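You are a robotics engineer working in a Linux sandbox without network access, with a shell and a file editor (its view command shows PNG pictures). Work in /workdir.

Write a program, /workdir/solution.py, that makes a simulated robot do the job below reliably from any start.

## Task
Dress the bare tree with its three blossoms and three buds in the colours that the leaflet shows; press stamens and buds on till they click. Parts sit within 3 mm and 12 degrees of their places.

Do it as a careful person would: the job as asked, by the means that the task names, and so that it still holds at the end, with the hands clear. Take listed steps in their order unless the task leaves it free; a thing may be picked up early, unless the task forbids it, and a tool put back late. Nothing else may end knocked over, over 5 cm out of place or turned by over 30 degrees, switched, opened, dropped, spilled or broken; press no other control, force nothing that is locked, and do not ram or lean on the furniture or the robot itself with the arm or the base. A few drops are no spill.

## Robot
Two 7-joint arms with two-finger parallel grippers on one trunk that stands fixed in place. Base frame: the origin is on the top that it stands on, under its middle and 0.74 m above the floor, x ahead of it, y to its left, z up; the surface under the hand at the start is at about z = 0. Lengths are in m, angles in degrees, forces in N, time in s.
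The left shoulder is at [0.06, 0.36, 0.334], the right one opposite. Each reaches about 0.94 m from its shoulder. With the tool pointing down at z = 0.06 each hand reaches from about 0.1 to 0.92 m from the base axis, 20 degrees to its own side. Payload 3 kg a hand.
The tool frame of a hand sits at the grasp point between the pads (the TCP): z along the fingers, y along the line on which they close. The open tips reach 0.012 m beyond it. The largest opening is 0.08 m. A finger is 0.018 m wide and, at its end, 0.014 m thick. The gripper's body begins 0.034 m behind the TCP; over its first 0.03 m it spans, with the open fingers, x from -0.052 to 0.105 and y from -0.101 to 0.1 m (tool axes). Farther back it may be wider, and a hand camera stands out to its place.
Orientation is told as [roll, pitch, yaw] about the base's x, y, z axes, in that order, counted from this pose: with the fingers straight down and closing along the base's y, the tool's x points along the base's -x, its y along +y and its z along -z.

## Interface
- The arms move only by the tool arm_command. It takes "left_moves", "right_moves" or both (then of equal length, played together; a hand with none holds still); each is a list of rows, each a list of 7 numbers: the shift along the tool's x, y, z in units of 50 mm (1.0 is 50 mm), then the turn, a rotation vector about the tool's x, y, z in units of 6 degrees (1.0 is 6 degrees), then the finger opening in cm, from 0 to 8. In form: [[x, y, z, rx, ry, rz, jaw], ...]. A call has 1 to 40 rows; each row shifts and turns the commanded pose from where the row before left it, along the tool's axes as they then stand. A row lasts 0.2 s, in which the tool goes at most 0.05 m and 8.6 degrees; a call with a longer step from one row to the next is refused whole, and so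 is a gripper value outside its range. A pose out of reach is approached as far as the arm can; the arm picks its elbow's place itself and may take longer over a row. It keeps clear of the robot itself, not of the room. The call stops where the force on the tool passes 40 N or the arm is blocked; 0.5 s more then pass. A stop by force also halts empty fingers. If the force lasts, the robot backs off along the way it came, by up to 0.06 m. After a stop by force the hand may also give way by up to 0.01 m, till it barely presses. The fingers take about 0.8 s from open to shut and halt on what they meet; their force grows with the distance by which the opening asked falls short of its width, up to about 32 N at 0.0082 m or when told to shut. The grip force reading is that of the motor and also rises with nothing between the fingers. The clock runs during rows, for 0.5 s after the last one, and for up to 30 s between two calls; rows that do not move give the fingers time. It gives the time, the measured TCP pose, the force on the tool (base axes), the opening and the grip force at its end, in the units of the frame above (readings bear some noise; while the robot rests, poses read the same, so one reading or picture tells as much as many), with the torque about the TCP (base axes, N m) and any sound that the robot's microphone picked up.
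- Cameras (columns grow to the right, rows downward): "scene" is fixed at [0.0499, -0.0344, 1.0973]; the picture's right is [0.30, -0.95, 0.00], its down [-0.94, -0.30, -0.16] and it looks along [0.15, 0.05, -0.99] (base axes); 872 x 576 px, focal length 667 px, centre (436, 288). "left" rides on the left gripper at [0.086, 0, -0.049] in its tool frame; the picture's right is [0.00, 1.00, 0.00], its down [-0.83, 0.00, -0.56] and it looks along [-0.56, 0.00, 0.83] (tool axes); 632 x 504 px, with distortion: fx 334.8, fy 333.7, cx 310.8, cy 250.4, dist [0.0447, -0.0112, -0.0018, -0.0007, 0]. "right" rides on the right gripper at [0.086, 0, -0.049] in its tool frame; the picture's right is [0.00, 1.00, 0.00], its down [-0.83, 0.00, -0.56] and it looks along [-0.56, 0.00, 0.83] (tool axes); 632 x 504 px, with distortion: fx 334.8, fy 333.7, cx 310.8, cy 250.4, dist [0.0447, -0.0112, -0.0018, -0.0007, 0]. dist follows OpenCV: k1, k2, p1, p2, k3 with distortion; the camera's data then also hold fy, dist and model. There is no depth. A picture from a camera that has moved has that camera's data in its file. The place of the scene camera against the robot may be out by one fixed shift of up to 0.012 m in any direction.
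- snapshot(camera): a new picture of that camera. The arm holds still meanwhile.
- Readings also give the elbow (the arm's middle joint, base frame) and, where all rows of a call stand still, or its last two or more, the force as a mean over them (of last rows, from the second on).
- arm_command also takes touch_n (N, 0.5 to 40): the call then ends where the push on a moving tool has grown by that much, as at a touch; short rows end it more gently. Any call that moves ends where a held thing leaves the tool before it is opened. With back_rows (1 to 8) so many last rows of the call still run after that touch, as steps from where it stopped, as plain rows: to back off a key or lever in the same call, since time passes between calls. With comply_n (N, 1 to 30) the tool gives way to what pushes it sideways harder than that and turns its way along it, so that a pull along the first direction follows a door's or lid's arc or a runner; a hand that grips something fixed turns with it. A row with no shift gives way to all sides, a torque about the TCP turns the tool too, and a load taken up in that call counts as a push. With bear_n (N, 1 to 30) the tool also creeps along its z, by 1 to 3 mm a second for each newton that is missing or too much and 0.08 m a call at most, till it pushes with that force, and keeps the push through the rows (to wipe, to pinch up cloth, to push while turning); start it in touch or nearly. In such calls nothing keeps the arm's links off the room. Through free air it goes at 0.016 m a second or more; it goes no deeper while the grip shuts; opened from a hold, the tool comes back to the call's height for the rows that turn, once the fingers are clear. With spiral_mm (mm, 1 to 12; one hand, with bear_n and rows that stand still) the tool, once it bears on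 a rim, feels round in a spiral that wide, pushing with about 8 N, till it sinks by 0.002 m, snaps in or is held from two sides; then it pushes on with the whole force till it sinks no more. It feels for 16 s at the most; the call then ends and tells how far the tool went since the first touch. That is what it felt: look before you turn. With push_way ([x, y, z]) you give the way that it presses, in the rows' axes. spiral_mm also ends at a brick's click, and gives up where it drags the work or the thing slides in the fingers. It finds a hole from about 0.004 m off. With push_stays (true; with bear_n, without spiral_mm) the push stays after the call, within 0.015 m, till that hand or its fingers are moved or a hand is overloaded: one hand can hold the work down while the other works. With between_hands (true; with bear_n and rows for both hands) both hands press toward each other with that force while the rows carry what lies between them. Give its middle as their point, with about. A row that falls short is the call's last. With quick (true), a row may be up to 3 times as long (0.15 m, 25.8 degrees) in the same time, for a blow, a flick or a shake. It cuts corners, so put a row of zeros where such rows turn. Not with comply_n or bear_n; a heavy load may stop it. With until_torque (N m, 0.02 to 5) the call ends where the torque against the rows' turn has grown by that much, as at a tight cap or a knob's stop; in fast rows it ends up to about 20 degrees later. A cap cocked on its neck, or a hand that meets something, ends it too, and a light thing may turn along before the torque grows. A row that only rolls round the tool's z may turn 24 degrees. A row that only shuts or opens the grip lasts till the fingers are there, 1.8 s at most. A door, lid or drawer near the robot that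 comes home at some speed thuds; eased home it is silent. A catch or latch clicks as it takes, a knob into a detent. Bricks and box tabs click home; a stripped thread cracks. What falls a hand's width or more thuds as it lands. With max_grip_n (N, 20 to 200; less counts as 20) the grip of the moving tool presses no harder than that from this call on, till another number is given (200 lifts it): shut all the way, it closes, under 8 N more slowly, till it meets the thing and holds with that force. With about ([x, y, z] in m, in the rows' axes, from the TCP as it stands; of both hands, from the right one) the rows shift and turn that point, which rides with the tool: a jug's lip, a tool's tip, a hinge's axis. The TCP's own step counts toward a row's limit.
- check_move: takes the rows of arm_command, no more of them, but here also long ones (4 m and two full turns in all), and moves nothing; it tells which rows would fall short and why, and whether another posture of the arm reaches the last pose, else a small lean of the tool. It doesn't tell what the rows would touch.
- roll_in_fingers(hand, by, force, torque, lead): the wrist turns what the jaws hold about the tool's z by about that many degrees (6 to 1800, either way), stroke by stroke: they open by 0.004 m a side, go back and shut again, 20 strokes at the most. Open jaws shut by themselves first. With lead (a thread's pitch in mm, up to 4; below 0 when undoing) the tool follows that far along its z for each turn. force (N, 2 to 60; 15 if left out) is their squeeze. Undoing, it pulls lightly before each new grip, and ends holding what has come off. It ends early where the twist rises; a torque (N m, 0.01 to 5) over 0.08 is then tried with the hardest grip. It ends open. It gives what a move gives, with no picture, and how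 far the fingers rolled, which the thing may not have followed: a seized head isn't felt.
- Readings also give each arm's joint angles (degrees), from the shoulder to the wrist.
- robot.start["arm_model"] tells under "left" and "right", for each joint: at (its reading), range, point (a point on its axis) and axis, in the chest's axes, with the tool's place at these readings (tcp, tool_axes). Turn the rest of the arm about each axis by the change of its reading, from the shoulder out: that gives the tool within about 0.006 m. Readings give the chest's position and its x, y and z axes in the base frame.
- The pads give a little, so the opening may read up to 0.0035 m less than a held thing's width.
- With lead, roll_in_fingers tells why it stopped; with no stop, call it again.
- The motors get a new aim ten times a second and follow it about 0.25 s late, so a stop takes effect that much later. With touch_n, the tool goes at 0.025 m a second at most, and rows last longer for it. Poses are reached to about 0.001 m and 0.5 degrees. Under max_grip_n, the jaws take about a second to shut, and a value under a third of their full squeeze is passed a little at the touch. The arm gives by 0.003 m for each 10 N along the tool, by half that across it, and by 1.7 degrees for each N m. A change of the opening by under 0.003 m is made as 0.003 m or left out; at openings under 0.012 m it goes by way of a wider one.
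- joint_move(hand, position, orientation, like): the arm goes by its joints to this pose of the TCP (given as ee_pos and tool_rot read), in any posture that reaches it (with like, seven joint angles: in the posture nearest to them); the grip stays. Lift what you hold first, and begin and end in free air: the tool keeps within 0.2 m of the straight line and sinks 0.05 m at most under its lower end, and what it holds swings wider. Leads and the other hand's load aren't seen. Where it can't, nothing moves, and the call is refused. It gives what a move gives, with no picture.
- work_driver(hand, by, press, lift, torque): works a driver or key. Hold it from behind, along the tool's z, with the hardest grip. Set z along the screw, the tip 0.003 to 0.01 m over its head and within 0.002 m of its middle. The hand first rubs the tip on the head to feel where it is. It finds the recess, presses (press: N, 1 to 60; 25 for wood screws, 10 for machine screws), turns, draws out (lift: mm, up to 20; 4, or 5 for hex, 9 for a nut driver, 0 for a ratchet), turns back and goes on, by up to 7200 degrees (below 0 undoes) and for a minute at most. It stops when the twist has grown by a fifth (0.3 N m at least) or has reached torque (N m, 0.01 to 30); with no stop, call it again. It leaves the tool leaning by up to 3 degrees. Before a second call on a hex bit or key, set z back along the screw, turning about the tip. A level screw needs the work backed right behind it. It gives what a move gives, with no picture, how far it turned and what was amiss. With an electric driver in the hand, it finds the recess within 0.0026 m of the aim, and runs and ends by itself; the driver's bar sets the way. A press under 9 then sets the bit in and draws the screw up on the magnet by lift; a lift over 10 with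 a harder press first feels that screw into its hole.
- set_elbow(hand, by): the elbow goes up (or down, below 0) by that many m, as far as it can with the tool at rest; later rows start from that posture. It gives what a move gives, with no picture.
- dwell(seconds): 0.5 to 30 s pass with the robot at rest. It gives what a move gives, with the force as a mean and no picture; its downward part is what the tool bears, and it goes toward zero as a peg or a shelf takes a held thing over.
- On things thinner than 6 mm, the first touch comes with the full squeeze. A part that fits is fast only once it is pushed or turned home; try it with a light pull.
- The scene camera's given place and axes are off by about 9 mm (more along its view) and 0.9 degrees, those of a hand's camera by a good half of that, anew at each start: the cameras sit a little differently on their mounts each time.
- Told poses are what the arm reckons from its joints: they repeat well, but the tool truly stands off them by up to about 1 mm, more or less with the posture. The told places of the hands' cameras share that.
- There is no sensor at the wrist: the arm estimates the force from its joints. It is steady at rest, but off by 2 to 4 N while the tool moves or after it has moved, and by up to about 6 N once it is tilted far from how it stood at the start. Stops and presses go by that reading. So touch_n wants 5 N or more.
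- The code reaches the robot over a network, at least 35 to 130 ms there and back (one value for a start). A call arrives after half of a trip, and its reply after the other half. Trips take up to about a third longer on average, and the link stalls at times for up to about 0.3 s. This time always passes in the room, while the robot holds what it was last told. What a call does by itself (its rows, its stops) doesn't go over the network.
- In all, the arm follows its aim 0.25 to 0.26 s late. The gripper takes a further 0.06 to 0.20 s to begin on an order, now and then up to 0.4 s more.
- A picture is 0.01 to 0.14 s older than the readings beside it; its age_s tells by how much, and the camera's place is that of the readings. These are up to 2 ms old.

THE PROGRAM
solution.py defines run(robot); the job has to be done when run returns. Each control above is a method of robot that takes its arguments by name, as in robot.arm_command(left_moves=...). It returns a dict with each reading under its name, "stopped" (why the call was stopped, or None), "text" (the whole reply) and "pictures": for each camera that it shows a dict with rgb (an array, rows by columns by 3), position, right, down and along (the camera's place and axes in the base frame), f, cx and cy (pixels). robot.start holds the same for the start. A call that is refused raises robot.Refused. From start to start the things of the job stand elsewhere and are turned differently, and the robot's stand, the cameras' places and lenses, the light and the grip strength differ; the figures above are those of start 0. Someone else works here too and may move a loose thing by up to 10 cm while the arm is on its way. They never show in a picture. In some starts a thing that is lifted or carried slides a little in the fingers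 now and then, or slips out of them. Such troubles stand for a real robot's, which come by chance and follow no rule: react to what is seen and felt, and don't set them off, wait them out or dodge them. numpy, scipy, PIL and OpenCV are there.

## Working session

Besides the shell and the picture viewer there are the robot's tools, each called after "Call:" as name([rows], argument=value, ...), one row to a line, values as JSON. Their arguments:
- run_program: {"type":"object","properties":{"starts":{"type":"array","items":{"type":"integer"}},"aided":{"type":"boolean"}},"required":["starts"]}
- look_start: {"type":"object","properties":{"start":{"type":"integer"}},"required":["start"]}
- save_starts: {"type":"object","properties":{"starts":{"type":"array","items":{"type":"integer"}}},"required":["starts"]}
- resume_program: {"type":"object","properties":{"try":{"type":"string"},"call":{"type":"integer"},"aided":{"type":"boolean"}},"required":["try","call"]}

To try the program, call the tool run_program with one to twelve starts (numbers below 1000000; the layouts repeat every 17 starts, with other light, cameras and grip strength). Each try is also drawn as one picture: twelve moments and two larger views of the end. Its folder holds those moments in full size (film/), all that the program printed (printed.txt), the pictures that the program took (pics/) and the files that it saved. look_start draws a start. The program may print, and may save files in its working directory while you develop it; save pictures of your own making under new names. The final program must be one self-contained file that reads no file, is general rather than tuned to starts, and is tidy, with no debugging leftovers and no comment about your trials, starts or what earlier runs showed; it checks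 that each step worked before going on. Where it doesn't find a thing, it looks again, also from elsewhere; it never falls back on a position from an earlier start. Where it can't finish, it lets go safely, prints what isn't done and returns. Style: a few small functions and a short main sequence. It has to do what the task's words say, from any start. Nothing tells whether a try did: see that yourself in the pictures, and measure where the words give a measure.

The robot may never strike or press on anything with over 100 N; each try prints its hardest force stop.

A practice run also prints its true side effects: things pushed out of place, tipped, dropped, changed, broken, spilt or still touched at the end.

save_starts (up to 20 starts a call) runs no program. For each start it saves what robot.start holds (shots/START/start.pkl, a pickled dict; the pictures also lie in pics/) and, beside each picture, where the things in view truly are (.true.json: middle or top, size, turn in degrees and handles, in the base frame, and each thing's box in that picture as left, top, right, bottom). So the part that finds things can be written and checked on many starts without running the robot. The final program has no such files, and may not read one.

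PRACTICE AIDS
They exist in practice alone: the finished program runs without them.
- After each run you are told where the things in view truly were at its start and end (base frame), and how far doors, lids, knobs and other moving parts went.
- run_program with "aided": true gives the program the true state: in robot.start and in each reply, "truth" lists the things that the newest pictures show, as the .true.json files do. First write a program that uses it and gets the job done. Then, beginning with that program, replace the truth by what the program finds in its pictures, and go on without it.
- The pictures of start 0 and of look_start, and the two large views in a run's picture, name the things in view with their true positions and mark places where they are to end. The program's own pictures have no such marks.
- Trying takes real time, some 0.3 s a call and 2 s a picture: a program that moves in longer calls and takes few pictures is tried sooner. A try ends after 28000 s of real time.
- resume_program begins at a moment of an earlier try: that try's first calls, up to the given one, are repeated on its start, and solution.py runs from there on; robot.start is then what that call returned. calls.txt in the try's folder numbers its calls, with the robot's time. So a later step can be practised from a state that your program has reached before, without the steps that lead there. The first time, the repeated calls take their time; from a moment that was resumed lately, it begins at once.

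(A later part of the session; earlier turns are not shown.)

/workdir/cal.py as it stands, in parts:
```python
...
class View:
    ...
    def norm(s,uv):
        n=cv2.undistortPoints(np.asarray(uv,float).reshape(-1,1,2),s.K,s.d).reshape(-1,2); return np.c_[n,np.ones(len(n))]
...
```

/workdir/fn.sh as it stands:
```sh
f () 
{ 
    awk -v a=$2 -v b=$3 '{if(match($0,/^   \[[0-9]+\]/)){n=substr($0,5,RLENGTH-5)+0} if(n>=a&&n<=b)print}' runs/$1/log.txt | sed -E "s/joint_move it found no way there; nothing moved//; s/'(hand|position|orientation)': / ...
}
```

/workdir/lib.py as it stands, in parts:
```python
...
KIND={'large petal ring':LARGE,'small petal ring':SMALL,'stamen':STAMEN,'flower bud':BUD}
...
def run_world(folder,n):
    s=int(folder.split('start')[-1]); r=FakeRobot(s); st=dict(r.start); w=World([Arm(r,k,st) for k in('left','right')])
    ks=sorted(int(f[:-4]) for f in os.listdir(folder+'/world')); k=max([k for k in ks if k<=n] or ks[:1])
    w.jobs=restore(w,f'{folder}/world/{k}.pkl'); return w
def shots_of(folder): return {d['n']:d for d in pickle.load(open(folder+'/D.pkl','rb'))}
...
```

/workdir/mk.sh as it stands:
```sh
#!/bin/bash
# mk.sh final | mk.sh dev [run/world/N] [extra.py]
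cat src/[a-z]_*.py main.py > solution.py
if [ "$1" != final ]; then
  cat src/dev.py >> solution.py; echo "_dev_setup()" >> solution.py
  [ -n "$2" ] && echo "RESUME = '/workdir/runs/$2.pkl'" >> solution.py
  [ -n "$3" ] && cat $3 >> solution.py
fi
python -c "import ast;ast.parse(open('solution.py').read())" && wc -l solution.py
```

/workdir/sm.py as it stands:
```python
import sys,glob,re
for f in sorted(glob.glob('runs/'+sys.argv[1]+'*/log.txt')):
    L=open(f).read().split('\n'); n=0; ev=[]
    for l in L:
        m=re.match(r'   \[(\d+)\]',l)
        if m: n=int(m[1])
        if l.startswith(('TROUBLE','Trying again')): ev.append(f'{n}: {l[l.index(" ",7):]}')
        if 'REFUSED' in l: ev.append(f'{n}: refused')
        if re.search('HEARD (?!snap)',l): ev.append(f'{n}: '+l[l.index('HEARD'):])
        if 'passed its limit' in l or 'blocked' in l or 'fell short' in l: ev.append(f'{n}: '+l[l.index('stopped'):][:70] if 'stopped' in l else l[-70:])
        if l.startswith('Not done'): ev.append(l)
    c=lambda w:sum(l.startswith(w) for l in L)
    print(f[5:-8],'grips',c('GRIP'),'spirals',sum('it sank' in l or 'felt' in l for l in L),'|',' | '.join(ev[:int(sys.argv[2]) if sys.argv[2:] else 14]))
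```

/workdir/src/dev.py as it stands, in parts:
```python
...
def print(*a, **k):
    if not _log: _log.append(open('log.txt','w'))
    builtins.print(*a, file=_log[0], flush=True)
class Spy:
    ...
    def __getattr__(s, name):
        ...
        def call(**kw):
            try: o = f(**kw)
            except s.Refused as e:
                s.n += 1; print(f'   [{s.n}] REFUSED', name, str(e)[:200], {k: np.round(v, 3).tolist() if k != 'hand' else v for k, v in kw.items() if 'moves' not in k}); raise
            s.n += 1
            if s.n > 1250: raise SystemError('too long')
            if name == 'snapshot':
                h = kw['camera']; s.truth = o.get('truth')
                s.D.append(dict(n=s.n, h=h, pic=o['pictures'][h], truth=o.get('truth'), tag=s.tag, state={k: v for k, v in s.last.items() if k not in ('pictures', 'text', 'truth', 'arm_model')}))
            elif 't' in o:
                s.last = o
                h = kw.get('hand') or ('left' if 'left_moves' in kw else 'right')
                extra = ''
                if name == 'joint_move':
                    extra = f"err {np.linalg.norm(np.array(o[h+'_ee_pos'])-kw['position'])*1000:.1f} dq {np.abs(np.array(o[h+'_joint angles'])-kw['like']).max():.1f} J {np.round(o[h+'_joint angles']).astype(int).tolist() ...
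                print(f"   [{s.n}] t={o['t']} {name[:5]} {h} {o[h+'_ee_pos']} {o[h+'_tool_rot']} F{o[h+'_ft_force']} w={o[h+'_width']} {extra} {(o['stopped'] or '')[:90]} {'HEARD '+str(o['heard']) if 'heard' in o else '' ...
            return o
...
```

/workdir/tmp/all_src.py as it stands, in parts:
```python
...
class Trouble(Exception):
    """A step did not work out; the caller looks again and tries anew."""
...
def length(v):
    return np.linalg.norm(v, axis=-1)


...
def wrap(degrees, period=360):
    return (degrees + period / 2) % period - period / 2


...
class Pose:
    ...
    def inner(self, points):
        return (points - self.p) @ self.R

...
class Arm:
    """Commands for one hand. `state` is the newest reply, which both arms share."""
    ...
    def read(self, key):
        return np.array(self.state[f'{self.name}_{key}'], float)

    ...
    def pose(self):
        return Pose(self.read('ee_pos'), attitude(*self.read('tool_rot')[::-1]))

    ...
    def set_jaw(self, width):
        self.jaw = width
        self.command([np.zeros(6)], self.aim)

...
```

```bash
cd /workdir && cat > ph3.py <<'EOF'
from lib import *
import re
R=[]
for folder in sorted(glob.glob('runs/02[016]*')):
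    if not os.path.exists(folder+'/D.pkl'): continue
    D=shots_of(folder); n=0; prev=None
    for l in open(folder+'/log.txt'):
        m=re.match(r'   \[(\d+)\]',l)
        if m: n=int(m[1])
        if l.startswith(('still there','in fingers')) and 'ring' in l and n+1 in D:
            d=D[n+1]; h=d['h']; st=d['state']; kind='large petal ring' if 'large' in l else 'small petal ring'
            ts=[t for t in d['truth'] if t['name']==kind]
            if not ts: continue
            t=min(ts,key=lambda t:length(np.array(st[h+'_ee_pos'])-t['centre'])); ph=wrap(t['yaw']+4.6-st[h+'_tool_rot'][2],72)
            if l.startswith('still'): prev=ph
            elif prev is not None: R.append((kind[0],round(wrap(prev-18,36)),round(wrap(ph-prev,72)),st[h+'_width'])); prev=None
for k in 'ls': print(k,' '.join(f'{a}:{b}:{w*1e4:.0f}' for _,a,b,w in sorted(r for r in R if r[0]==k)))
EOF
OMP_NUM_THREADS=1 python ph3.py
```

```text
l -16:0:547 -16:0:547 -15:-1:548 -14:0:547 -14:0:549 -14:0:549 -13:0:547 -12:0:546 -12:5:546 -8:0:545 -8:0:546 -6:0:544 -6:0:546 -5:0:548 -4:-1:546 -4:0:545 -4:0:546 -3:0:546 -1:0:549 0:-1:549 0:0:549 0:0:551 1:0:550 3:-1:548 5:0:551 5:0:551 6:0:551 7:0:551 8:0:551 10:0:547 11:-1:549 11:1:547 13:0:546 13:0:548 13:1:547 18:0:546
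s -18:0:378 -17:1:376 -16:0:376 -14:0:376 -13:0:378 -13:0:378 -12:0:378 -11:0:375 -11:0:377 -10:0:374 -10:2:378 -10:2:378 -7:0:378 -6:0:376 -6:0:380 -4:0:378 -2:0:378 -2:0:380 -2:0:380 0:-1:380 1:-1:378 1:0:380 2:0:381 4:0:382 6:0:378 6:12:374 8:0:380 9:0:378 9:0:380 10:4:378 11:0:381 12:0:380 13:0:378 14:0:378 16:0:378 16:0:380 17:0:380
```

Call:
run_program(starts=[307,322,319,308,309,310,311,313], aided=true)

```text
start 307: the program ran to its end; ended at 1179 s after 788 calls; force stops 0; side effects: none; picture: runs/027_start307/film.png
truly, at the start (base frame, m): large petal ring middle [0.311, 0.248, 0.018], turned 148.0 degrees; small petal ring middle [0.09, 0.141, 0.008], turned -110.0 degrees; large petal ring middle [0.481, 0.21, 0.018], turned -18.0 degrees; small petal ring middle [0.479, 0.344, 0.017], turned -79.0 degrees; large petal ring middle [0.216, 0.285, 0.018], turned -41.0 degrees; small petal ring middle [0.293, 0.44, 0.008], turned 18.0 degrees; stamen middle [0.218, -0.08, 0.016], turned -179.0 degrees; flower bud middle [0.227, -0.181, 0.02], turned -2.0 degrees; stamen middle [0.439, 0.14, 0.016], turned -157.0 degrees; flower bud middle [0.206, -0.035, 0.02], turned 124.0 degrees; stamen middle [0.489, -0.004, 0.016], turned -158.0 degrees; flower bud middle [0.172, -0.285, 0.011], turned 31.0 degrees; blossom tree leaflet middle [0.63, 0.02, 0.133], turned -90.0 degrees
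truly, at the end (base frame, m): large petal ring middle [0.298, 0.111, 0.122], turned 129.0 degrees; small petal ring middle [0.298, 0.112, 0.13], turned -159.0 degrees; large petal ring middle [0.284, 0.024, 0.136], turned -18.0 degrees; small petal ring middle [0.284, 0.024, 0.144], turned -90.0 degrees; large petal ring middle [0.29, -0.064, 0.116], turned -163.0 degrees; small petal ring middle [0.29, -0.064, 0.124], turned -18.0 degrees; stamen middle [0.29, -0.064, 0.136], turned -38.0 degrees; flower bud middle [0.364, 0.078, 0.159], turned 23.0 degrees; stamen middle [0.298, 0.112, 0.142], turned -141.0 degrees; flower bud middle [0.36, -0.088, 0.151], turned -175.0 degrees; stamen middle [0.284, 0.024, 0.156], turned 84.0 degrees; flower bud middle [0.36, -0.014, 0.171], turned -61.0 degrees

start 322: the program ran to its end; ended at 904 s after 627 calls; force stops 0; side effects: none; picture: runs/027_start322/film.png
truly, at the start (base frame, m): large petal ring middle [0.276, 0.193, 0.018], turned -151.0 degrees; small petal ring middle [0.201, 0.297, 0.017], turned -35.0 degrees; large petal ring middle [0.436, 0.116, 0.018], turned -102.0 degrees; small petal ring middle [0.4, 0.36, 0.011], turned 121.0 degrees; large petal ring middle [0.159, -0.128, 0.009], turned -95.0 degrees; small petal ring middle [0.484, 0.04, 0.017], turned -154.0 degrees; stamen middle [0.417, -0.399, 0.016], turned 90.0 degrees; flower bud middle [0.254, -0.24, 0.019], turned 170.0 degrees; stamen middle [0.202, -0.396, 0.016], turned -126.0 degrees; flower bud middle [0.29, -0.383, 0.019], turned 136.0 degrees; stamen middle [0.419, -0.141, 0.016], turned 152.0 degrees; flower bud middle [0.385, -0.299, 0.019], turned 161.0 degrees; blossom tree leaflet middle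 [0.63, -0.03, 0.133], turned -90.0 degrees; bare tree middle [0.322, -0.03, 0.087], turned -90.0 degrees; grey project board middle [0.35, -0.03, 0.005], turned -90.0 degrees
truly, at the end (base frame, m): large petal ring middle [0.299, 0.061, 0.122], turned -160.0 degrees; small petal ring middle [0.298, 0.062, 0.13], turned 50.0 degrees; large petal ring middle [0.285, -0.026, 0.136], turned 128.0 degrees; small petal ring middle [0.284, -0.026, 0.144], turned 127.0 degrees; large petal ring middle [0.29, -0.114, 0.116], turned -14.0 degrees; small petal ring middle [0.29, -0.114, 0.124], turned 56.0 degrees; stamen middle [0.298, 0.062, 0.142], turned 47.0 degrees; flower bud middle [0.36, -0.138, 0.151], turned -96.0 degrees; stamen middle [0.284, -0.026, 0.156], turned 93.0 degrees; flower bud middle [0.36, -0.064, 0.171], turned -29.0 degrees; stamen middle [0.29, -0.114, 0.136], turned -111.0 degrees; flower bud middle [0.364, 0.028, 0.159], turned -5.0 degrees

start 319: the program ran to its end; ended at 898 s after 600 calls; force stops 0; side effects: none; picture: runs/027_start319/film.png
truly, at the start (base frame, m): large petal ring middle [0.3, 0.23, 0.018], turned -90.0 degrees; small petal ring middle [0.21, 0.285, 0.017], turned 139.0 degrees; large petal ring middle [0.419, 0.315, 0.018], turned 106.0 degrees; small petal ring middle [0.139, 0.13, 0.01], turned 51.0 degrees; large petal ring middle [0.109, 0.222, 0.009], turned -48.0 degrees; small petal ring middle [0.404, 0.394, 0.017], turned -66.0 degrees; stamen middle [0.3, -0.317, 0.016], turned -155.0 degrees; flower bud middle [0.335, -0.262, 0.019], turned 123.0 degrees; stamen middle [0.402, -0.237, 0.016], turned -109.0 degrees; flower bud middle [0.354, -0.335, 0.019],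 turned -103.0 degrees; stamen middle [0.246, -0.376, 0.007], turned 42.0 degrees; flower bud middle [0.177, -0.242, 0.019], turned 163.0 degrees; blossom tree leaflet middle [0.58, 0.02, 0.133], turned -90.0 degrees; grey project board middle [0.3, 0.02, 0.005], turned -90.0 degrees; bare tree middle [0.272, 0.02, 0.087], turned -90.0 degrees
truly, at the end (base frame, m): large petal ring middle [0.249, 0.112, 0.122], turned -159.0 degrees; small petal ring middle [0.248, 0.112, 0.13], turned -87.0 degrees; large petal ring middle [0.235, 0.024, 0.136], turned 126.0 degrees; small petal ring middle [0.235, 0.024, 0.144], turned 55.0 degrees; large petal ring middle [0.24, -0.064, 0.116], turned -161.0 degrees; small petal ring middle [0.24, -0.064, 0.124], turned -90.0 degrees; stamen middle [0.24, -0.064, 0.136], turned -115.0 degrees; flower bud middle [0.31, -0.088, 0.151], turned -29.0 degrees; stamen middle [0.234, 0.024, 0.156], turned -148.0 degrees; flower bud middle [0.31, -0.014, 0.171], turned -14.0 degrees; stamen middle [0.248, 0.112, 0.142], turned -161.0 degrees; flower bud middle [0.314, 0.078, 0.159], turned -30.0 degrees

start 308: the program ran to its end; ended at 985 s after 653 calls; force stops 0; side effects: none; picture: runs/027_start308/film.png
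truly, at the start (base frame, m): large petal ring middle [0.346, 0.254, 0.018], turned 14.0 degrees; small petal ring middle [0.214, 0.404, 0.017], turned -143.0 degrees; large petal ring middle [0.476, 0.102, 0.018], turned -74.0 degrees; small petal ring middle [0.281, 0.502, 0.008], turned 109.0 degrees; large petal ring middle [0.17, 0.223, 0.009], turned 14.0 degrees; small petal ring middle [0.625, 0.336, 0.008], turned -113.0 degrees; stamen middle [0.221, -0.287, 0.016], turned -41.0 degrees; flower bud middle [0.449, -0.081, 0.02], turned -65.0 degrees; stamen middle [0.474, -0.282, 0.016], turned -51.0 degrees; flower bud middle [0.185, -0.087, 0.01], turned 177.0 degrees; stamen middle [0.495, -0.109, 0.016], turned 105.0 degrees; flower bud middle [0.217, -0.246, 0.02], turned -111.0 degrees; blossom tree leaflet middle [0.625, 0.054, 0.133], turned -91.0 degrees; bare tree middle [0.322, 0.07, 0.087], turned -90.0 degrees; grey project board middle [0.35, 0.07, 0.005], turned -90.0 degrees
truly, at the end (base frame, m): large petal ring middle [0.298, 0.163, 0.122], turned -16.0 degrees; small petal ring middle [0.298, 0.163, 0.13], turned -89.0 degrees; large petal ring middle [0.283, 0.075, 0.136], turned -159.0 degrees; small petal ring middle [0.283, 0.075, 0.144], turned 54.0 degrees; large petal ring middle [0.289, -0.013, 0.116], turned -21.0 degrees; small petal ring middle [0.289, -0.013, 0.124], turned -163.0 degrees; stamen middle [0.289, -0.013, 0.136], turned -5.0 degrees; flower bud middle [0.359, -0.037, 0.151], turned -15.0 degrees; stamen middle [0.298, 0.163, 0.142], turned 133.0 degrees; flower bud middle [0.359, 0.037, 0.171], turned -63.0 degrees; stamen middle [0.283, 0.075, 0.156], turned 6.0 degrees; flower bud middle [0.363,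 0.129, 0.159], turned -7.0 degrees

start 309: the program ran to its end; ended at 910 s after 602 calls; force stops 0; side effects: none; picture: runs/027_start309/film.png
truly, at the start (base frame, m): large petal ring middle [0.482, -0.004, 0.018], turned -146.0 degrees; small petal ring middle [0.266, 0.275, 0.017], turned 60.0 degrees; large petal ring middle [0.317, 0.452, 0.009], turned 65.0 degrees; small petal ring middle [0.582, 0.317, 0.008], turned 87.0 degrees; large petal ring middle [0.192, 0.185, 0.014], turned 177.0 degrees; small petal ring middle [0.395, 0.267, 0.017], turned -54.0 degrees; stamen middle [0.341, -0.354, 0.016], turned 56.0 degrees; flower bud middle [0.373, -0.33, 0.02], turned -177.0 degrees; stamen middle [0.183, -0.229, 0.011], turned 180.0 degrees; flower bud middle [0.308, -0.202, 0.02], turned 96.0 degrees; stamen middle [0.431, 0.101, 0.016], turned -129.0 degrees; flower bud middle [0.474, -0.236, 0.02], turned -67.0 degrees; blossom tree leaflet middle [0.63, 0.02, 0.133], turned -90.0 degrees
truly, at the end (base frame, m): large petal ring middle [0.297, 0.112, 0.122], turned 129.0 degrees; small petal ring middle [0.298, 0.113, 0.13], turned 129.0 degrees; large petal ring middle [0.284, 0.024, 0.136], turned -90.0 degrees; small petal ring middle [0.284, 0.024, 0.144], turned -19.0 degrees; large petal ring middle [0.29, -0.063, 0.116], turned -18.0 degrees; small petal ring middle [0.29, -0.064, 0.124], turned -19.0 degrees; stamen middle [0.29, -0.064, 0.136], turned -34.0 degrees; flower bud middle [0.363, 0.079, 0.159], turned 76.0 degrees; stamen middle [0.297, 0.112, 0.142], turned 56.0 degrees; flower bud middle [0.36, -0.013, 0.171], turned -92.0 degrees; stamen middle [0.284, 0.024, 0.156], turned 51.0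 degrees; flower bud middle [0.36, -0.087, 0.151], turned 27.0 degrees

start 310: the program ran to its end; ended at 990 s after 639 calls; force stops 0; side effects: none; picture: runs/027_start310/film.png
truly, at the start (base frame, m): large petal ring middle [0.477, 0.269, 0.018], turned -166.0 degrees; small petal ring middle [0.19, 0.207, 0.011], turned 49.0 degrees; large petal ring middle [0.471, 0.156, 0.018], turned 113.0 degrees; small petal ring middle [0.346, 0.459, 0.012], turned -46.0 degrees; large petal ring middle [0.192, 0.304, 0.015], turned 147.0 degrees; small petal ring middle [0.28, 0.262, 0.017], turned -38.0 degrees; stamen middle [0.298, -0.292, 0.016], turned -118.0 degrees; flower bud middle [0.52, -0.053, 0.01], turned 0.0 degrees; stamen middle [0.187, -0.147, 0.007], turned 112.0 degrees; flower bud middle [0.21, -0.308, 0.019], turned 110.0 degrees; stamen middle [0.224, 0.011, 0.016], turned -129.0 degrees; flower bud middle [0.172, -0.204, 0.011], turned -7.0 degrees; blossom tree leaflet middle [0.63, 0.07, 0.133], turned -90.0 degrees; bare tree middle [0.322, 0.07, 0.087], turned -90.0 degrees; grey project board middle [0.35, 0.07, 0.005], turned -90.0 degrees
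truly, at the end (base frame, m): large petal ring middle [0.299, 0.162, 0.122], turned -16.0 degrees; small petal ring middle [0.298, 0.162, 0.13], turned -20.0 degrees; large petal ring middle [0.284, 0.074, 0.136], turned 128.0 degrees; small petal ring middle [0.284, 0.074, 0.144], turned -20.0 degrees; large petal ring middle [0.29, -0.014, 0.116], turned -85.0 degrees; small petal ring middle [0.29, -0.013, 0.124], turned -87.0 degrees; stamen middle [0.298, 0.162, 0.142], turned 85.0 degrees; flower bud middle [0.364, 0.128, 0.159], turned 9.0 degrees; stamen middle [0.284, 0.074, 0.156], turned -34.0 degrees; flower bud middle [0.36, 0.036, 0.171], turned 39.0 degrees; stamen middle [0.29, -0.014, 0.136], turned -66.0 degrees; flower bud middle [0.36, -0.038, 0.151], turned 12.0 degrees

start 311: the program ran to its end; ended at 897 s after 602 calls; force stops 0; side effects: none; picture: runs/027_start311/film.png
truly, at the start (base frame, m): large petal ring middle [0.35, 0.18, 0.018], turned -90.0 degrees; small petal ring middle [0.24, 0.308, 0.017], turned -72.0 degrees; large petal ring middle [0.292, 0.411, 0.009], turned 98.0 degrees; small petal ring middle [0.437, 0.081, 0.017], turned 94.0 degrees; large petal ring middle [0.173, -0.13, 0.009], turned 44.0 degrees; small petal ring middle [0.396, 0.401, 0.008], turned -108.0 degrees; stamen middle [0.402, -0.201, 0.016], turned 5.0 degrees; flower bud middle [0.426, -0.121, 0.02], turned -44.0 degrees; stamen middle [0.474, -0.29, 0.016], turned 180.0 degrees; flower bud middle [0.266, -0.401, 0.02], turned 166.0 degrees; stamen middle [0.38, -0.426, 0.007], turned 148.0 degrees; flower bud middle [0.268, -0.349, 0.02], turned -40.0 degrees; blossom tree leaflet middle [0.632, 0.017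, 0.133], turned -90.0 degrees; bare tree middle [0.322, -0.03, 0.087], turned -90.0 degrees; grey project board middle [0.35, -0.03, 0.005], turned -90.0 degrees
truly, at the end (base frame, m): large petal ring middle [0.298, 0.062, 0.122], turned -159.0 degrees; small petal ring middle [0.298, 0.062, 0.13], turned -17.0 degrees; large petal ring middle [0.283, -0.025, 0.136], turned 128.0 degrees; small petal ring middle [0.283, -0.026, 0.144], turned 54.0 degrees; large petal ring middle [0.289, -0.114, 0.116], turned -160.0 degrees; small petal ring middle [0.288, -0.114, 0.124], turned -18.0 degrees; stamen middle [0.288, -0.114, 0.136], turned -6.0 degrees; flower bud middle [0.363, 0.027, 0.159], turned -1.0 degrees; stamen middle [0.283, -0.026, 0.156], turned 73.0 degrees; flower bud middle [0.358, -0.139, 0.151], turned -5.0 degrees; stamen middle [0.298, 0.062, 0.142], turned 153.0 degrees; flower bud middle [0.359, -0.065, 0.171], turned 2.0 degrees

start 313: the program ran to its end; ended at 1009 s after 683 calls; force stops 0; side effects: none; picture: runs/027_start313/film.png
truly, at the start (base frame, m): large petal ring middle [0.453, 0.378, 0.009], turned 158.0 degrees; small petal ring middle [0.316, 0.317, 0.017], turned 170.0 degrees; large petal ring middle [0.37, 0.153, 0.018], turned -13.0 degrees; small petal ring middle [0.263, 0.145, 0.017], turned -8.0 degrees; large petal ring middle [0.187, 0.17, 0.018], turned -62.0 degrees; small petal ring middle [0.221, 0.251, 0.017], turned -45.0 degrees; stamen middle [0.421, -0.208, 0.016], turned -57.0 degrees; flower bud middle [0.326, -0.296, 0.02], turned -37.0 degrees; stamen middle [0.133, -0.146, 0.007], turned 117.0 degrees; flower bud middle [0.368, -0.215, 0.02], turned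 -169.0 degrees; stamen middle [0.17, -0.144, 0.016], turned -154.0 degrees; flower bud middle [0.427, -0.058, 0.02], turned -142.0 degrees; blossom tree leaflet middle [0.577, -0.041, 0.133], turned -89.0 degrees; grey project board middle [0.3, -0.03, 0.005], turned -90.0 degrees; bare tree middle [0.272, -0.03, 0.087], turned -90.0 degrees
truly, at the end (base frame, m): large petal ring middle [0.248, 0.062, 0.122], turned 54.0 degrees; small petal ring middle [0.248, 0.062, 0.13], turned -166.0 degrees; large petal ring middle [0.235, -0.026, 0.136], turned -88.0 degrees; small petal ring middle [0.234, -0.026, 0.144], turned -18.0 degrees; large petal ring middle [0.24, -0.114, 0.116], turned -17.0 degrees; small petal ring middle [0.24, -0.114, 0.124], turned -90.0 degrees; stamen middle [0.248, 0.062, 0.142], turned -162.0 degrees; flower bud middle [0.314, 0.028, 0.159], turned -61.0 degrees; stamen middle [0.24, -0.114, 0.136], turned -162.0 degrees; flower bud middle [0.31, -0.064, 0.171], turned -60.0 degrees; stamen middle [0.234, -0.026, 0.156], turned 23.0 degrees; flower bud middle [0.31, -0.138, 0.151], turned -4.0 degrees
```

```bash
cd /workdir; python sm.py 027 20; python - <<'EOF'
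import glob,re,ast,numpy as np
for f in sorted(glob.glob('runs/02[67]*/log.txt')):
    L=open(f).read().split('\n'); F=[];odd=[]
    for l in L:
        m=re.search(r'^   \[(\d+)\].* F(\[.*?\])',l)
        if m:
            v=np.array(ast.literal_eval(m[2])); F.append((np.linalg.norm(v),int(m[1])))
        if 'stopped' in l and 'left the tool' not in l: odd.append(m[1]+':'+l[l.index('stopped'):][8:60])
    snaps=sum('HEARD' in l and 'snap' in l for l in L)
    sup=lambda w:min(float(l.split()[-1]) for l in L if l.startswith(w))
    print(f[5:-8],'maxF %.0f@%d'%max(F),'snaps',snaps,'min sup sits',sup('sits'),'fingers',sup('in fingers'),'still',sup('still there'),'stops',len(odd),[l for l in L if l.startswith('sits') and 'False' in l])
EOF
```

```text
027_start307 grips 34 spirals 2 | 130:  the white large ring has slipped in the fingers. | 228:  the pink small ring did not come up. | 229:  the pink small ring has slipped out of the fingers. | 288:  the red small ring has slipped in the fingers. | 342:  the yellow stamen has slipped out of the fingers. | 578:  the pink bud has slipped out of the fingers. | 609:  the pink bud has slipped out of the fingers.
027_start308 grips 27 spirals 3 | 
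027_start309 grips 24 spirals 6 | 
027_start310 grips 26 spirals 2 | 542: refused
027_start311 grips 25 spirals 4 | 509:  the pink bud has moved.
027_start313 grips 28 spirals 4 | 65:  the pink large ring has slipped in the fingers.
027_start319 grips 23 spirals 4 | 103: refused | 105: refused | 464: refused
027_start322 grips 24 spirals 3 | 96: refused | 98: refused | 99: refused | 101: refused | 102: refused | 104: refused | 104:  the right arm finds no free way. | 529:  the pink bud has moved.
026_start12 maxF 13@613 snaps 6 min sup sits 0.62 fingers 0.41 still 0.03 stops 10 []
026_start14 maxF 13@487 snaps 6 min sup sits 0.62 fingers 0.45 still 0.67 stops 10 []
026_start15 maxF 9@544 snaps 6 min sup sits 0.68 fingers 0.51 still 0.71 stops 11 []
026_start6 maxF 12@489 snaps 6 min sup sits 0.62 fingers 0.47 still 0.59 stops 7 []
027_start307 maxF 14@783 snaps 6 min sup sits 0.5 fingers 0.57 still 0.72 stops 11 []
027_start308 maxF 16@430 snaps 6 min sup sits 0.5 fingers 0.53 still 0.71 stops 9 []
027_start309 maxF 10@597 snaps 6 min sup sits 0.57 fingers 0.41 still 0.69 stops 13 []
027_start310 maxF 8@634 snaps 6 min sup sits 0.65 fingers 0.45 still 0.58 stops 7 []
027_start311 maxF 14@338 snaps 6 min sup sits 0.71 fingers 0.47 still 0.0 stops 15 []
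027_start313 maxF 13@549 snaps 6 min sup sits 0.52 fingers 0.56 still 0.8 stops 14 []
027_start319 maxF 14@595 snaps 6 min sup sits 0.63 fingers 0.49 still 0.55 stops 8 []
027_start322 maxF 15@426 snaps 6 min sup sits 0.46 fingers 0.58 still 0.0 stops 8 []
```

```bash
cd /workdir && cp -r src tmp/src_027 && cp main.py tmp/src_027/ && cat > drop.py <<'EOF'
def _drop_setup(prob=0.3, most=4):
    rng = np.random.default_rng(int(os.getcwd().split('start')[-1])); S = dict(n=0, armed=False)
    swing0, mount0 = Arm.swing, mount
    def mount1(world, arm, job):
        S.update(world=world, armed=S['n'] < most and rng.random() < prob)
        try: mount0(world, arm, job)
        finally: S['armed'] = False
    def swing1(self, goal, joints):
        r = swing0(self, goal, joints)
        if S['armed'] and self.holding and (abs(S['world'].pot.inner(self.pose.p)[:2]) < [0.075, 0.14]).all() and rng.random() < 0.6:
            S['n'] += 1; S['armed'] = False; print('Trying again: DROP', self.load, S['world'].pot.inner(self.pose.p))
            self.set_jaw(self.width + 0.01); self.set_jaw(0)
            raise Trouble(f'the {self.load} has slipped out of the fingers')
        return r
    Arm.swing = swing1; globals().update(mount=mount1)
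_drop_setup()
EOF
sed -i 's/s.n > 1250/s.n > 1100/' src/dev.py; bash mk.sh dev "" drop.py
```

```text
1856 solution.py
```

Call:
run_program(starts=[326,328,335,337], aided=true)

```text
start 326: the program ran to its end; ended at 980 s after 663 calls; force stops 0; side effects: none; picture: runs/028_start326/film.png
truly, at the start (base frame, m): large petal ring middle [0.482, -0.004, 0.018], turned -146.0 degrees; small petal ring middle [0.266, 0.275, 0.017], turned 60.0 degrees; large petal ring middle [0.317, 0.452, 0.009], turned 65.0 degrees; small petal ring middle [0.582, 0.317, 0.008], turned 87.0 degrees; large petal ring middle [0.192, 0.185, 0.014], turned 177.0 degrees; small petal ring middle [0.395, 0.267, 0.017], turned -54.0 degrees; stamen middle [0.341, -0.354, 0.016], turned 56.0 degrees; flower bud middle [0.373, -0.33, 0.02], turned -177.0 degrees; flower bud middle [0.308, -0.202, 0.02], turned 96.0 degrees; stamen middle [0.431, 0.1, 0.016], turned -129.0 degrees; flower bud middle [0.474, -0.236, 0.02], turned -67.0 degrees; blossom tree leaflet middle [0.63, 0.02, 0.133], turned -90.0 degrees; bare tree middle [0.322, 0.02, 0.087], turned -90.0 degrees; grey project board middle [0.35, 0.02, 0.005], turned -90.0 degrees
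truly, at the end (base frame, m): large petal ring middle [0.298, 0.112, 0.122], turned -158.0 degrees; small petal ring middle [0.298, 0.113, 0.13], turned 124.0 degrees; large petal ring middle [0.284, 0.025, 0.136], turned 55.0 degrees; small petal ring middle [0.284, 0.024, 0.144], turned -18.0 degrees; large petal ring middle [0.289, -0.064, 0.116], turned -17.0 degrees; small petal ring middle [0.289, -0.064, 0.124], turned 126.0 degrees; stamen middle [0.29, -0.064, 0.136], turned -141.0 degrees; flower bud middle [0.364, 0.078, 0.159], turned 65.0 degrees; stamen middle [0.298, 0.112, 0.142], turned -56.0 degrees; flower bud middle [0.36, -0.014, 0.171], turned -84.0 degrees; stamen middle [0.284, 0.024, 0.156], turned 68.0 degrees; flower bud middle [0.36, -0.088, 0.151], turned -35.0 degrees

start 328: the program ran to its end; ended at 886 s after 592 calls; force stops 0; side effects: none; picture: runs/028_start328/film.png
truly, at the start (base frame, m): large petal ring middle [0.35, 0.18, 0.018], turned -90.0 degrees; small petal ring middle [0.24, 0.308, 0.017], turned -72.0 degrees; large petal ring middle [0.292, 0.411, 0.009], turned 98.0 degrees; small petal ring middle [0.437, 0.081, 0.017], turned 94.0 degrees; large petal ring middle [0.173, -0.13, 0.009], turned 44.0 degrees; small petal ring middle [0.396, 0.401, 0.008], turned -108.0 degrees; stamen middle [0.402, -0.201, 0.016], turned 5.0 degrees; flower bud middle [0.426, -0.121, 0.02], turned -44.0 degrees; stamen middle [0.474, -0.29, 0.016], turned 180.0 degrees; flower bud middle [0.266, -0.401, 0.02], turned 166.0 degrees; stamen middle [0.38, -0.426, 0.007], turned 148.0 degrees; flower bud middle [0.268, -0.349, 0.02], turned -40.0 degrees; blossom tree leaflet middle [0.632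, 0.017, 0.133], turned -90.0 degrees; grey project board middle [0.35, -0.03, 0.005], turned -90.0 degrees; bare tree middle [0.322, -0.03, 0.087], turned -90.0 degrees
truly, at the end (base frame, m): large petal ring middle [0.298, 0.062, 0.122], turned -160.0 degrees; small petal ring middle [0.299, 0.062, 0.13], turned -22.0 degrees; large petal ring middle [0.284, -0.026, 0.136], turned -16.0 degrees; small petal ring middle [0.284, -0.026, 0.144], turned 54.0 degrees; large petal ring middle [0.291, -0.114, 0.116], turned 54.0 degrees; small petal ring middle [0.29, -0.113, 0.124], turned 127.0 degrees; stamen middle [0.29, -0.114, 0.136], turned -56.0 degrees; flower bud middle [0.36, -0.138, 0.151], turned -19.0 degrees; stamen middle [0.284, -0.026, 0.156], turned 51.0 degrees; flower bud middle [0.36, -0.064, 0.171], turned 42.0 degrees; stamen middle [0.298, 0.062, 0.142], turned -18.0 degrees; flower bud middle [0.364, 0.028, 0.159], turned 41.0 degrees

start 335: the program ran to its end; ended at 908 s after 589 calls; force stops 0; side effects: none; picture: runs/028_start335/film.png
truly, at the start (base frame, m): large petal ring middle [0.47, 0.286, 0.018], turned -65.0 degrees; small petal ring middle [0.09, 0.163, 0.008], turned 155.0 degrees; large petal ring middle [0.388, 0.317, 0.018], turned 92.0 degrees; small petal ring middle [0.426, 0.069, 0.017], turned 1.0 degrees; large petal ring middle [0.304, 0.186, 0.018], turned 24.0 degrees; small petal ring middle [0.271, 0.374, 0.008], turned -14.0 degrees; stamen middle [0.49, -0.272, 0.016], turned -155.0 degrees; flower bud middle [0.372, -0.404, 0.02], turned 93.0 degrees; stamen middle [0.175, -0.2, 0.007], turned -65.0 degrees; flower bud middle [0.246, -0.199, 0.02], turned 114.0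 degrees; stamen middle [0.308, -0.233, 0.016], turned 102.0 degrees; flower bud middle [0.491, -0.374, 0.02], turned -28.0 degrees; blossom tree leaflet middle [0.625, -0.049, 0.133], turned -89.0 degrees; grey project board middle [0.35, -0.03, 0.005], turned -90.0 degrees; bare tree middle [0.322, -0.03, 0.087], turned -90.0 degrees
truly, at the end (base frame, m): large petal ring middle [0.297, 0.061, 0.122], turned -158.0 degrees; small petal ring middle [0.297, 0.061, 0.13], turned -168.0 degrees; large petal ring middle [0.284, -0.027, 0.136], turned -17.0 degrees; small petal ring middle [0.284, -0.027, 0.144], turned -17.0 degrees; large petal ring middle [0.29, -0.115, 0.116], turned -89.0 degrees; small petal ring middle [0.29, -0.115, 0.124], turned -91.0 degrees; stamen middle [0.29, -0.115, 0.136], turned -1.0 degrees; flower bud middle [0.37, -0.404, 0.019], turned 170.0 degrees; stamen middle [0.284, -0.027, 0.156], turned -53.0 degrees; flower bud middle [0.36, -0.065, 0.171], turned -30.0 degrees; stamen middle [0.297, 0.061, 0.142], turned -31.0 degrees; flower bud middle [0.363, 0.028, 0.16], turned -145.0 degrees

start 337: the program crashed; ended at 2454 s after 1101 calls; force stops 0; side effects: none; picture: runs/028_start337/film.png
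truly, at the start (base frame, m): large petal ring middle [0.35, 0.28, 0.018], turned -90.0 degrees; small petal ring middle [0.311, 0.461, 0.01], turned 145.0 degrees; large petal ring middle [0.396, 0.498, 0.009], turned 123.0 degrees; small petal ring middle [0.218, 0.23, 0.017], turned 104.0 degrees; large petal ring middle [0.189, 0.402, 0.013], turned 97.0 degrees; small petal ring middle [0.467, 0.25, 0.017], turned -148.0 degrees; stamen middle [0.171, -0.127, 0.007], turned -111.0 degrees; flower bud middle [0.452, -0.3, 0.019], turned -160.0 degrees; stamen middle [0.201, -0.144, 0.016], turned 103.0 degrees; flower bud middle [0.398, -0.304, 0.019], turned 104.0 degrees; stamen middle [0.457, -0.246, 0.016], turned -109.0 degrees; flower bud middle [0.213, 0.011, 0.019], turned 125.0 degrees; blossom tree leaflet middle [0.615, 0.093, 0.133], turned -91.0 degrees; bare tree middle [0.322, 0.07, 0.087], turned -90.0 degrees; grey project board middle [0.35, 0.07, 0.005], turned -90.0 degrees
truly, at the end (base frame, m): large petal ring middle [0.298, 0.162, 0.122], turned -160.0 degrees; small petal ring middle [0.311, 0.461, 0.01], turned 144.0 degrees; large petal ring middle [0.284, 0.074, 0.136], turned 127.0 degrees; small petal ring middle [0.284, 0.074, 0.144], turned 51.0 degrees; large petal ring middle [0.29, -0.014, 0.116], turned -162.0 degrees; small petal ring middle [0.29, -0.014, 0.124], turned -156.0 degrees; stamen middle [0.281, -0.21, 0.02], turned -89.0 degrees; flower bud middle [0.36, 0.036, 0.171], turned -134.0 degrees; stamen middle [0.29, -0.014, 0.136], turned 55.0 degrees; flower bud middle [0.51, -0.016, 0.012], turned 3.0 degrees; stamen middle [0.284, 0.074, 0.156], turned -20.0 degrees; blossom tree leaflet middle [0.615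, 0.093, 0.133], turned -91.0 degrees; grey project board middle [0.35, 0.07, 0.005], turned -90.0 degrees; bare tree middle [0.322, 0.07, 0.087], turned -90.0 degrees
Traceback (most recent call last):
  File "solution.py", line 1837, in run1
    try: run0(robot)
         ~~~~^^^^^^^
  File "solution.py", line 1748, in run
    dress(world, job)
    ~~~~~^^^^^^^^^^^^
  File "solution.py", line 1834, in dress1
    dress0(world, job); print('RESULT', job, job in world.done)
    ~~~~~~^^^^^^^^^^^^
  File "solution.py", line 1711, in dress
    if attempt(world, *([take_stock] if world.upset else [advance, job])):
       ~~~~~~~^^^^^^^^^^^^^^^^^^^^^^^^^^^^^^^^^^^^^^^^^^^^^^^^^^^^^^^^^^^
  File "solution.py", line 1697, in attempt
    return step(world, *arguments)
  File "solution.py", line 1678, in advance
    part = locate(world, job)
  File "solution.py", line 1661, in locate
    inspect(world, part)
    ~~~~~~~^^^^^^^^^^^^^
  File "solution.py", line 1235, in inspect
    pictures = look_twice(world, part.middle)
  File "solution.py", line 1178, in look_twice
    go(world, arm, tools[k], joints[k])
    ~~^^^^^^^^^^^^^^^^^^^^^^^^^^^^^^^^^
  File "solution.py", line 1098, in go
    travel(world, arm, goal, joints)
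    ~~~~~~^^^^^^^^^^^^^^^^^^^^^^^^^^
  File "solution.py", line 1059, in travel
    if carry(arm, poses[step], angles[step]):
       ~~~~~^^^^^^^^^^^^^^^^^^^^^^^^^^^^^^^^
  File "solution.py", line 1046, in carry
    return arm.swing(goal, joints)
           ~~~~~~~~~^^^^^^^^^^^^^^
  File "solution.py", line 1849, in swing1
    r = swing0(self, goal, joints)
  File "solution.py", line 304, in swing
    reply = self.robot.joint_move(hand=self.name, position=goal.p.tolist(),
  File "solution.py", line 1771, in call
    if s.n > 1100: raise SystemError('too long')
                   ^^^^^^^^^^^^^^^^^^^^^^^^^^^^^
SystemError: too long
```

```bash
cd /workdir; python sm.py 028 16 | cut -c1-1500; tail -3 runs/028_start335/log.txt; grep -n "^JOB\|^RESULT\|^KEPT\|Trying" runs/028_start335/log.txt | tail -16
```

```text
028_start326 grips 27 spirals 2 | 64:  DROP pink large ring [0.0693 0.0285 0.1345] | 66:  the pink large ring has slipped out of the fingers. | 327:  the yellow stamen has moved.
028_start328 grips 24 spirals 3 | 145:  the white large ring has moved.
028_start335 grips 24 spirals 1 | 108:  DROP white large ring [-0.0124  0.0955  0.134 ] | 110:  the white large ring has slipped out of the fingers. | 110:  no hand can look there. | 110:  no hand can look there. | 110:  no hand can look there. | 110:  no hand can look there. | 110:  no hand can look there. | 110:  no hand can look there. | 110:  no hand can look there. | 110:  no hand can look there. | 110:  no hand can look there. | 110:  no hand can look there. | 110:  no hand can look there. | 110:  no hand can look there. | 110:  no hand can look there. | 384:  DROP pink bud [0.0441 0.0572 0.1544]
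028_start337 grips 36 spirals 1 | 62:  DROP pink large ring [-0.022   0.0923  0.1426] | 64:  the pink large ring has slipped out of the fingers. | 64:  no hand can look there. | 64:  no hand can look there. | 64:  no hand can look there. | 64:  no hand can look there. | 64:  no hand can look there. | 64:  no hand can look there. | 64:  no hand can look there. | 64:  no hand can look there. | 64:  no hand can look there. | 64:  no hand can look there. | 64:  no hand can look there. | 64:  no hand can look there. | 64:  no hand can look there. | 151:  the pink small ring has slipped in the fingers.
RESULT pink bud on peg 6 False
   [589] t=908.4 joint left [0.3995, 0.4001, 0.6205] [-0.2, -0.3, 0.0] F[-1.1, -0.5, 1.3] w=0.0247 err 0.7 dq 0.4 J [-6, -32, 0, 106, 0, 105, -7]  
Not done: pink bud on peg 4, pink bud on peg 6.
740:JOB pink bud on peg 6
741:Trying again: no hand can look there.
742:Trying again: no hand can look there.
743:Trying again: no hand can look there.
744:Trying again: no hand can look there.
745:Trying again: no hand can look there.
746:Trying again: no hand can look there.
747:Trying again: no hand can look there.
748:Trying again: no hand can look there.
749:Trying again: no hand can look there.
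750:Trying again: no hand can look there.
751:Trying again: no hand can look there.
752:Trying again: no hand can look there.
753:Trying again: no hand can look there.
754:Trying again: no hand can look there.
755:RESULT pink bud on peg 6 False
```

```bash
cd /workdir && . fn.sh; f 028_start335 106 200 130 | grep -v "^   \[\|^track\|^still\|^sits\|^in f" | uniq -c; echo; f 028_start335 383 600 130 | grep -v "^   \[\|^track\|^still\|^sits\|^in f" | uniq -c; echo ======; f 028_start337 60 1200 130 | grep "^JOB\|^Try\|^RESULT.*False" | uniq -c | head -70
```

```text
      1 Trying again: DROP white large ring [-0.0124  0.0955  0.134 ]
      1 Trying again: the white large ring has slipped out of the fingers.
     13 Trying again: no hand can look there.
      1 RESULT white large ring on peg 3 False
      1 KEPT 110
      1 JOB white small ring on peg 1
      1 measure white small ring 1.0 [0.0903 0.1625 0.0077] [0.0292 0.0151 0.9995]
      1 GRIP white small ring [0.0903 0.1625 0.    ] [0. 0. 1.] left regrips 1 cost 131
      1 measure white small ring 0.96 [0.2787 0.209  0.0163] [-0.021   0.0419  0.9989]
      1 GRIP white small ring [0.2787 0.209  0.009 ] [0. 0. 1.] right regrips 0 cost 35
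      1 RESULT white small ring on peg 1 True
      1 KEPT 155
      1 JOB pink small ring on peg 2
      1 measure pink small ring 0.88 [0.4266 0.0688 0.0158] [0.0679 0.0421 0.9968]
      1 GRIP pink small ring [0.4266 0.0688 0.009 ] [0. 0. 1.] left regrips 1 cost 164
      1 measure pink small ring 0.98 [0.44   0.2899 0.0159] [0.0134 0.0373 0.9992]
      1 GRIP pink small ring [0.44   0.2899 0.009 ] [0. 0. 1.] left regrips 0 cost 25
      1 threaded [ 0.  -0.1  5.5]
      1 RESULT pink small ring on peg 2 True
      1 KEPT 201
      1 JOB yellow stamen on peg 1

      1 Trying again: DROP pink bud [0.0441 0.0572 0.1544]
      1 Trying again: the pink bud has slipped out of the fingers.
     12 Trying again: no hand can look there.
      1 RESULT pink bud on peg 4 False
      1 KEPT 386
      1 JOB pink bud on peg 5
      1 GRIP pink bud [ 0.2449 -0.215   0.0196] [-0.1441  0.9896  0.    ] left regrips 2 cost 282
      1 measure pink bud 0.93 [ 0.2798 -0.2703  0.0202] [ 0.9302 -0.3549 -0.0938]
      1 GRIP pink bud [ 0.2654 -0.2648  0.0196] [ 0.9343 -0.3565  0.    ] right regrips 1 cost 136
      1 measure pink bud 0.94 [ 0.2782 -0.2694  0.0261] [ 0.0439 -0.0257  0.9987]
      1 GRIP pink bud [ 0.2782 -0.2694  0.009 ] [0. 0. 1.] left regrips 0 cost 37
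      1 threaded [-0.2 -0.1  1.7]
      1 RESULT pink bud on peg 5 True
      1 KEPT 450
      1 JOB pink bud on peg 6
     14 Trying again: no hand can look there.
      1 RESULT pink bud on peg 6 False
      1 KEPT 450
      1 JOB white large ring on peg 3
      1 measure white large ring 0.97 [0.3905 0.1608 0.018 ] [0.0149 0.0255 0.9996]
      1 GRIP white large ring [0.3905 0.1608 0.009 ] [0. 0. 1.] left regrips 0 cost 35
      1 threaded [ 0.1 -0.5  1.3]
      1 RESULT white large ring on peg 3 True
      1 KEPT 476
      1 JOB red small ring on peg 3
      1 measure red small ring 1.0 [0.2711 0.374  0.0072] [-0.0011  0.0118  0.9999]
      1 GRIP red small ring [0.2711 0.374  0.    ] [0. 0. 1.] left regrips 1 cost 127
      1 Trying again: the red small ring has slipped out of the fingers.
      1 measure red small ring 1.0 [0.3063 0.3668 0.0074] [0.0004 0.1046 0.9945]
      1 GRIP red small ring [0.3063 0.3668 0.    ] [0. 0. 1.] left regrips 1 cost 128
      1 measure red small ring 0.97 [0.3232 0.2875 0.0158] [-0.0343  0.0258  0.9991]
      1 GRIP red small ring [0.3232 0.2875 0.009 ] [0. 0. 1.] right regrips 0 cost 41
      1 threaded [0.3 0.2 5.4]
      1 RESULT red small ring on peg 3 True
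      1 KEPT 531
      1 JOB yellow stamen on peg 3
      1 measure yellow stamen 0.91 [ 0.488  -0.2723  0.0163] [-0.7857 -0.6177  0.0346]
      1 GRIP yellow stamen [ 0.4966 -0.2655  0.0159] [-0.7861 -0.618  -0.    ] left regrips 1 cost 166
      1 measure yellow stamen 0.76 [0.3947 0.2065 0.0189] [0.0321 0.0286 0.9991]
      1 GRIP yellow stamen [0.3947 0.2065 0.009 ] [0. 0. 1.] left regrips 0 cost 24
      1 threaded [-0.1 -0.3  2.7]
      1 RESULT yellow stamen on peg 3 True
      1 KEPT 588
      1 JOB pink bud on peg 4
     14 Trying again: no hand can look there.
      1 RESULT pink bud on peg 4 False
      1 KEPT 588
      1 JOB pink bud on peg 6
     14 Trying again: no hand can look there.
      1 RESULT pink bud on peg 6 False
      1 KEPT 588
      1 JOB pink bud on peg 4
     14 Trying again: no hand can look there.
      1 RESULT pink bud on peg 4 False
      1 KEPT 588
      1 JOB pink bud on peg 6
     14 Trying again: no hand can look there.
      1 RESULT pink bud on peg 6 False
      1 Not done: pink bud on peg 4, pink bud on peg 6.
======
      1 Trying again: DROP pink large ring [-0.022   0.0923  0.1426]
      1 Trying again: the pink large ring has slipped out of the fingers.
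     13 Trying again: no hand can look there.
      1 RESULT pink large ring on peg 1 False
      1 JOB red large ring on peg 2
      1 JOB white large ring on peg 3
      1 JOB pink small ring on peg 2
      1 Trying again: the pink small ring has slipped in the fingers.
      1 JOB red small ring on peg 3
      1 JOB yellow stamen on peg 2
      1 JOB yellow stamen on peg 3
      1 Trying again: DROP yellow stamen [-0.0249 -0.1374  0.1228]
      1 Trying again: the yellow stamen has slipped out of the fingers.
      1 Trying again: DROP yellow stamen [-0.03   -0.0834  0.1386]
      1 Trying again: the yellow stamen has slipped out of the fingers.
     10 Trying again: no hand can look there.
      1 RESULT yellow stamen on peg 3 False
      1 JOB pink bud on peg 4
      1 Trying again: the pink bud has slipped out of the fingers.
      1 Trying again: the pink bud did not come up.
      1 Trying again: the pink bud has slipped out of the fingers.
      1 Trying again: DROP pink bud [ 0.012  -0.0926  0.1402]
      1 Trying again: the pink bud has slipped out of the fingers.
      4 Trying again: no hand can take the pink bud.
      1 RESULT pink bud on peg 4 False
      1 JOB pink bud on peg 5
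      1 JOB pink bud on peg 6
     14 Trying again: no hand can take the pink bud.
      1 RESULT pink bud on peg 6 False
      1 JOB pink large ring on peg 1
     14 Trying again: no hand can look there.
      1 RESULT pink large ring on peg 1 False
      1 JOB yellow stamen on peg 3
      6 Trying again: something is in the way of the yellow stamen on peg 3.
      1 Trying again: the yellow stamen did not get down to its spot.
      5 Trying again: something is in the way of the yellow stamen on peg 3.
      1 RESULT yellow stamen on peg 3 False
      1 JOB pink bud on peg 4
     14 Trying again: no hand can take the pink bud.
      1 RESULT pink bud on peg 4 False
      1 JOB pink bud on peg 6
      4 Trying again: no hand can take the pink bud.
```

```bash
cd /workdir && cat > dropw.py <<'EOF'
from lib import *
import re,sys
for folder in sorted(glob.glob('runs/'+sys.argv[1]+'*')):
    D=shots_of(folder); n=0; w=run_world(folder,0)
    for l in open(folder+'/log.txt'):
        m=re.match(r'   \[(\d+)\]',l)
        if m: n=int(m[1]); last=l
        if 'DROP' in l:
            before={(t['name'],tuple(np.round(t['centre'],2))) for k in D if k<n for t in D[k]['truth']}; new=[]
            name=[k for k in KIND if KIND[k].name in l][0]
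            for k in sorted(k for k in D if k>n)[:14]:
                new+=[(k,w.pot.inner(np.array(t['centre'])).round(3).tolist(),t.get('tilt')) for t in D[k]['truth'] if t['name']==name and (name,tuple(np.round(t['centre'],2))) not in before]
            print(folder[5:],n,l[19:].strip(),'->',new[:1])
EOF
OMP_NUM_THREADS=1 python dropw.py 028; python - <<'EOF'
from lib import *
import re,ast
out=[]
for f in sorted(glob.glob('runs/02[0-8]*/log.txt')):
    folder=f[:-8]
    if not os.path.exists(folder+'/world'): continue
    w=run_world(folder,0)
    for l in open(f):
        if 'left the tool' in l:
            p=np.array(ast.literal_eval(re.search(r'(left|right) (\[.*?\])',l)[2])); q=w.pot.inner(p); out.append(round(100*np.max(abs(q[:2])-[0.065,0.128])))
print('real slips, cm outside the pot:',sorted(out))
EOF
```

```text
028_start326 64 pink large ring [0.0693 0.0285 0.1345] -> [(69, [0.197, 0.033, -0.029], 10)]
028_start335 108 white large ring [-0.0124  0.0955  0.134 ] -> [(114, [-0.001, 0.1, 0.092], 15)]
028_start335 384 pink bud [0.0441 0.0572 0.1544] -> [(392, [0.043, 0.058, 0.115], 0)]
028_start337 62 pink large ring [-0.022   0.0923  0.1426] -> [(67, [-0.022, 0.092, 0.077], 0)]
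028_start337 308 yellow stamen [-0.0249 -0.1374  0.1228] -> [(313, [-0.091, -0.182, -0.025], 0)]
028_start337 332 yellow stamen [-0.03   -0.0834  0.1386] -> [(337, [-0.03, -0.084, 0.093], 0)]
028_start337 444 pink bud [ 0.012  -0.0926  0.1402] -> [(449, [0.19, -0.086, -0.032], 96)]
real slips, cm outside the pot: [4, 8, 8, 11, 12, 12, 12, 16, 19, 19, 20, 21, 24, 25, 27]
```

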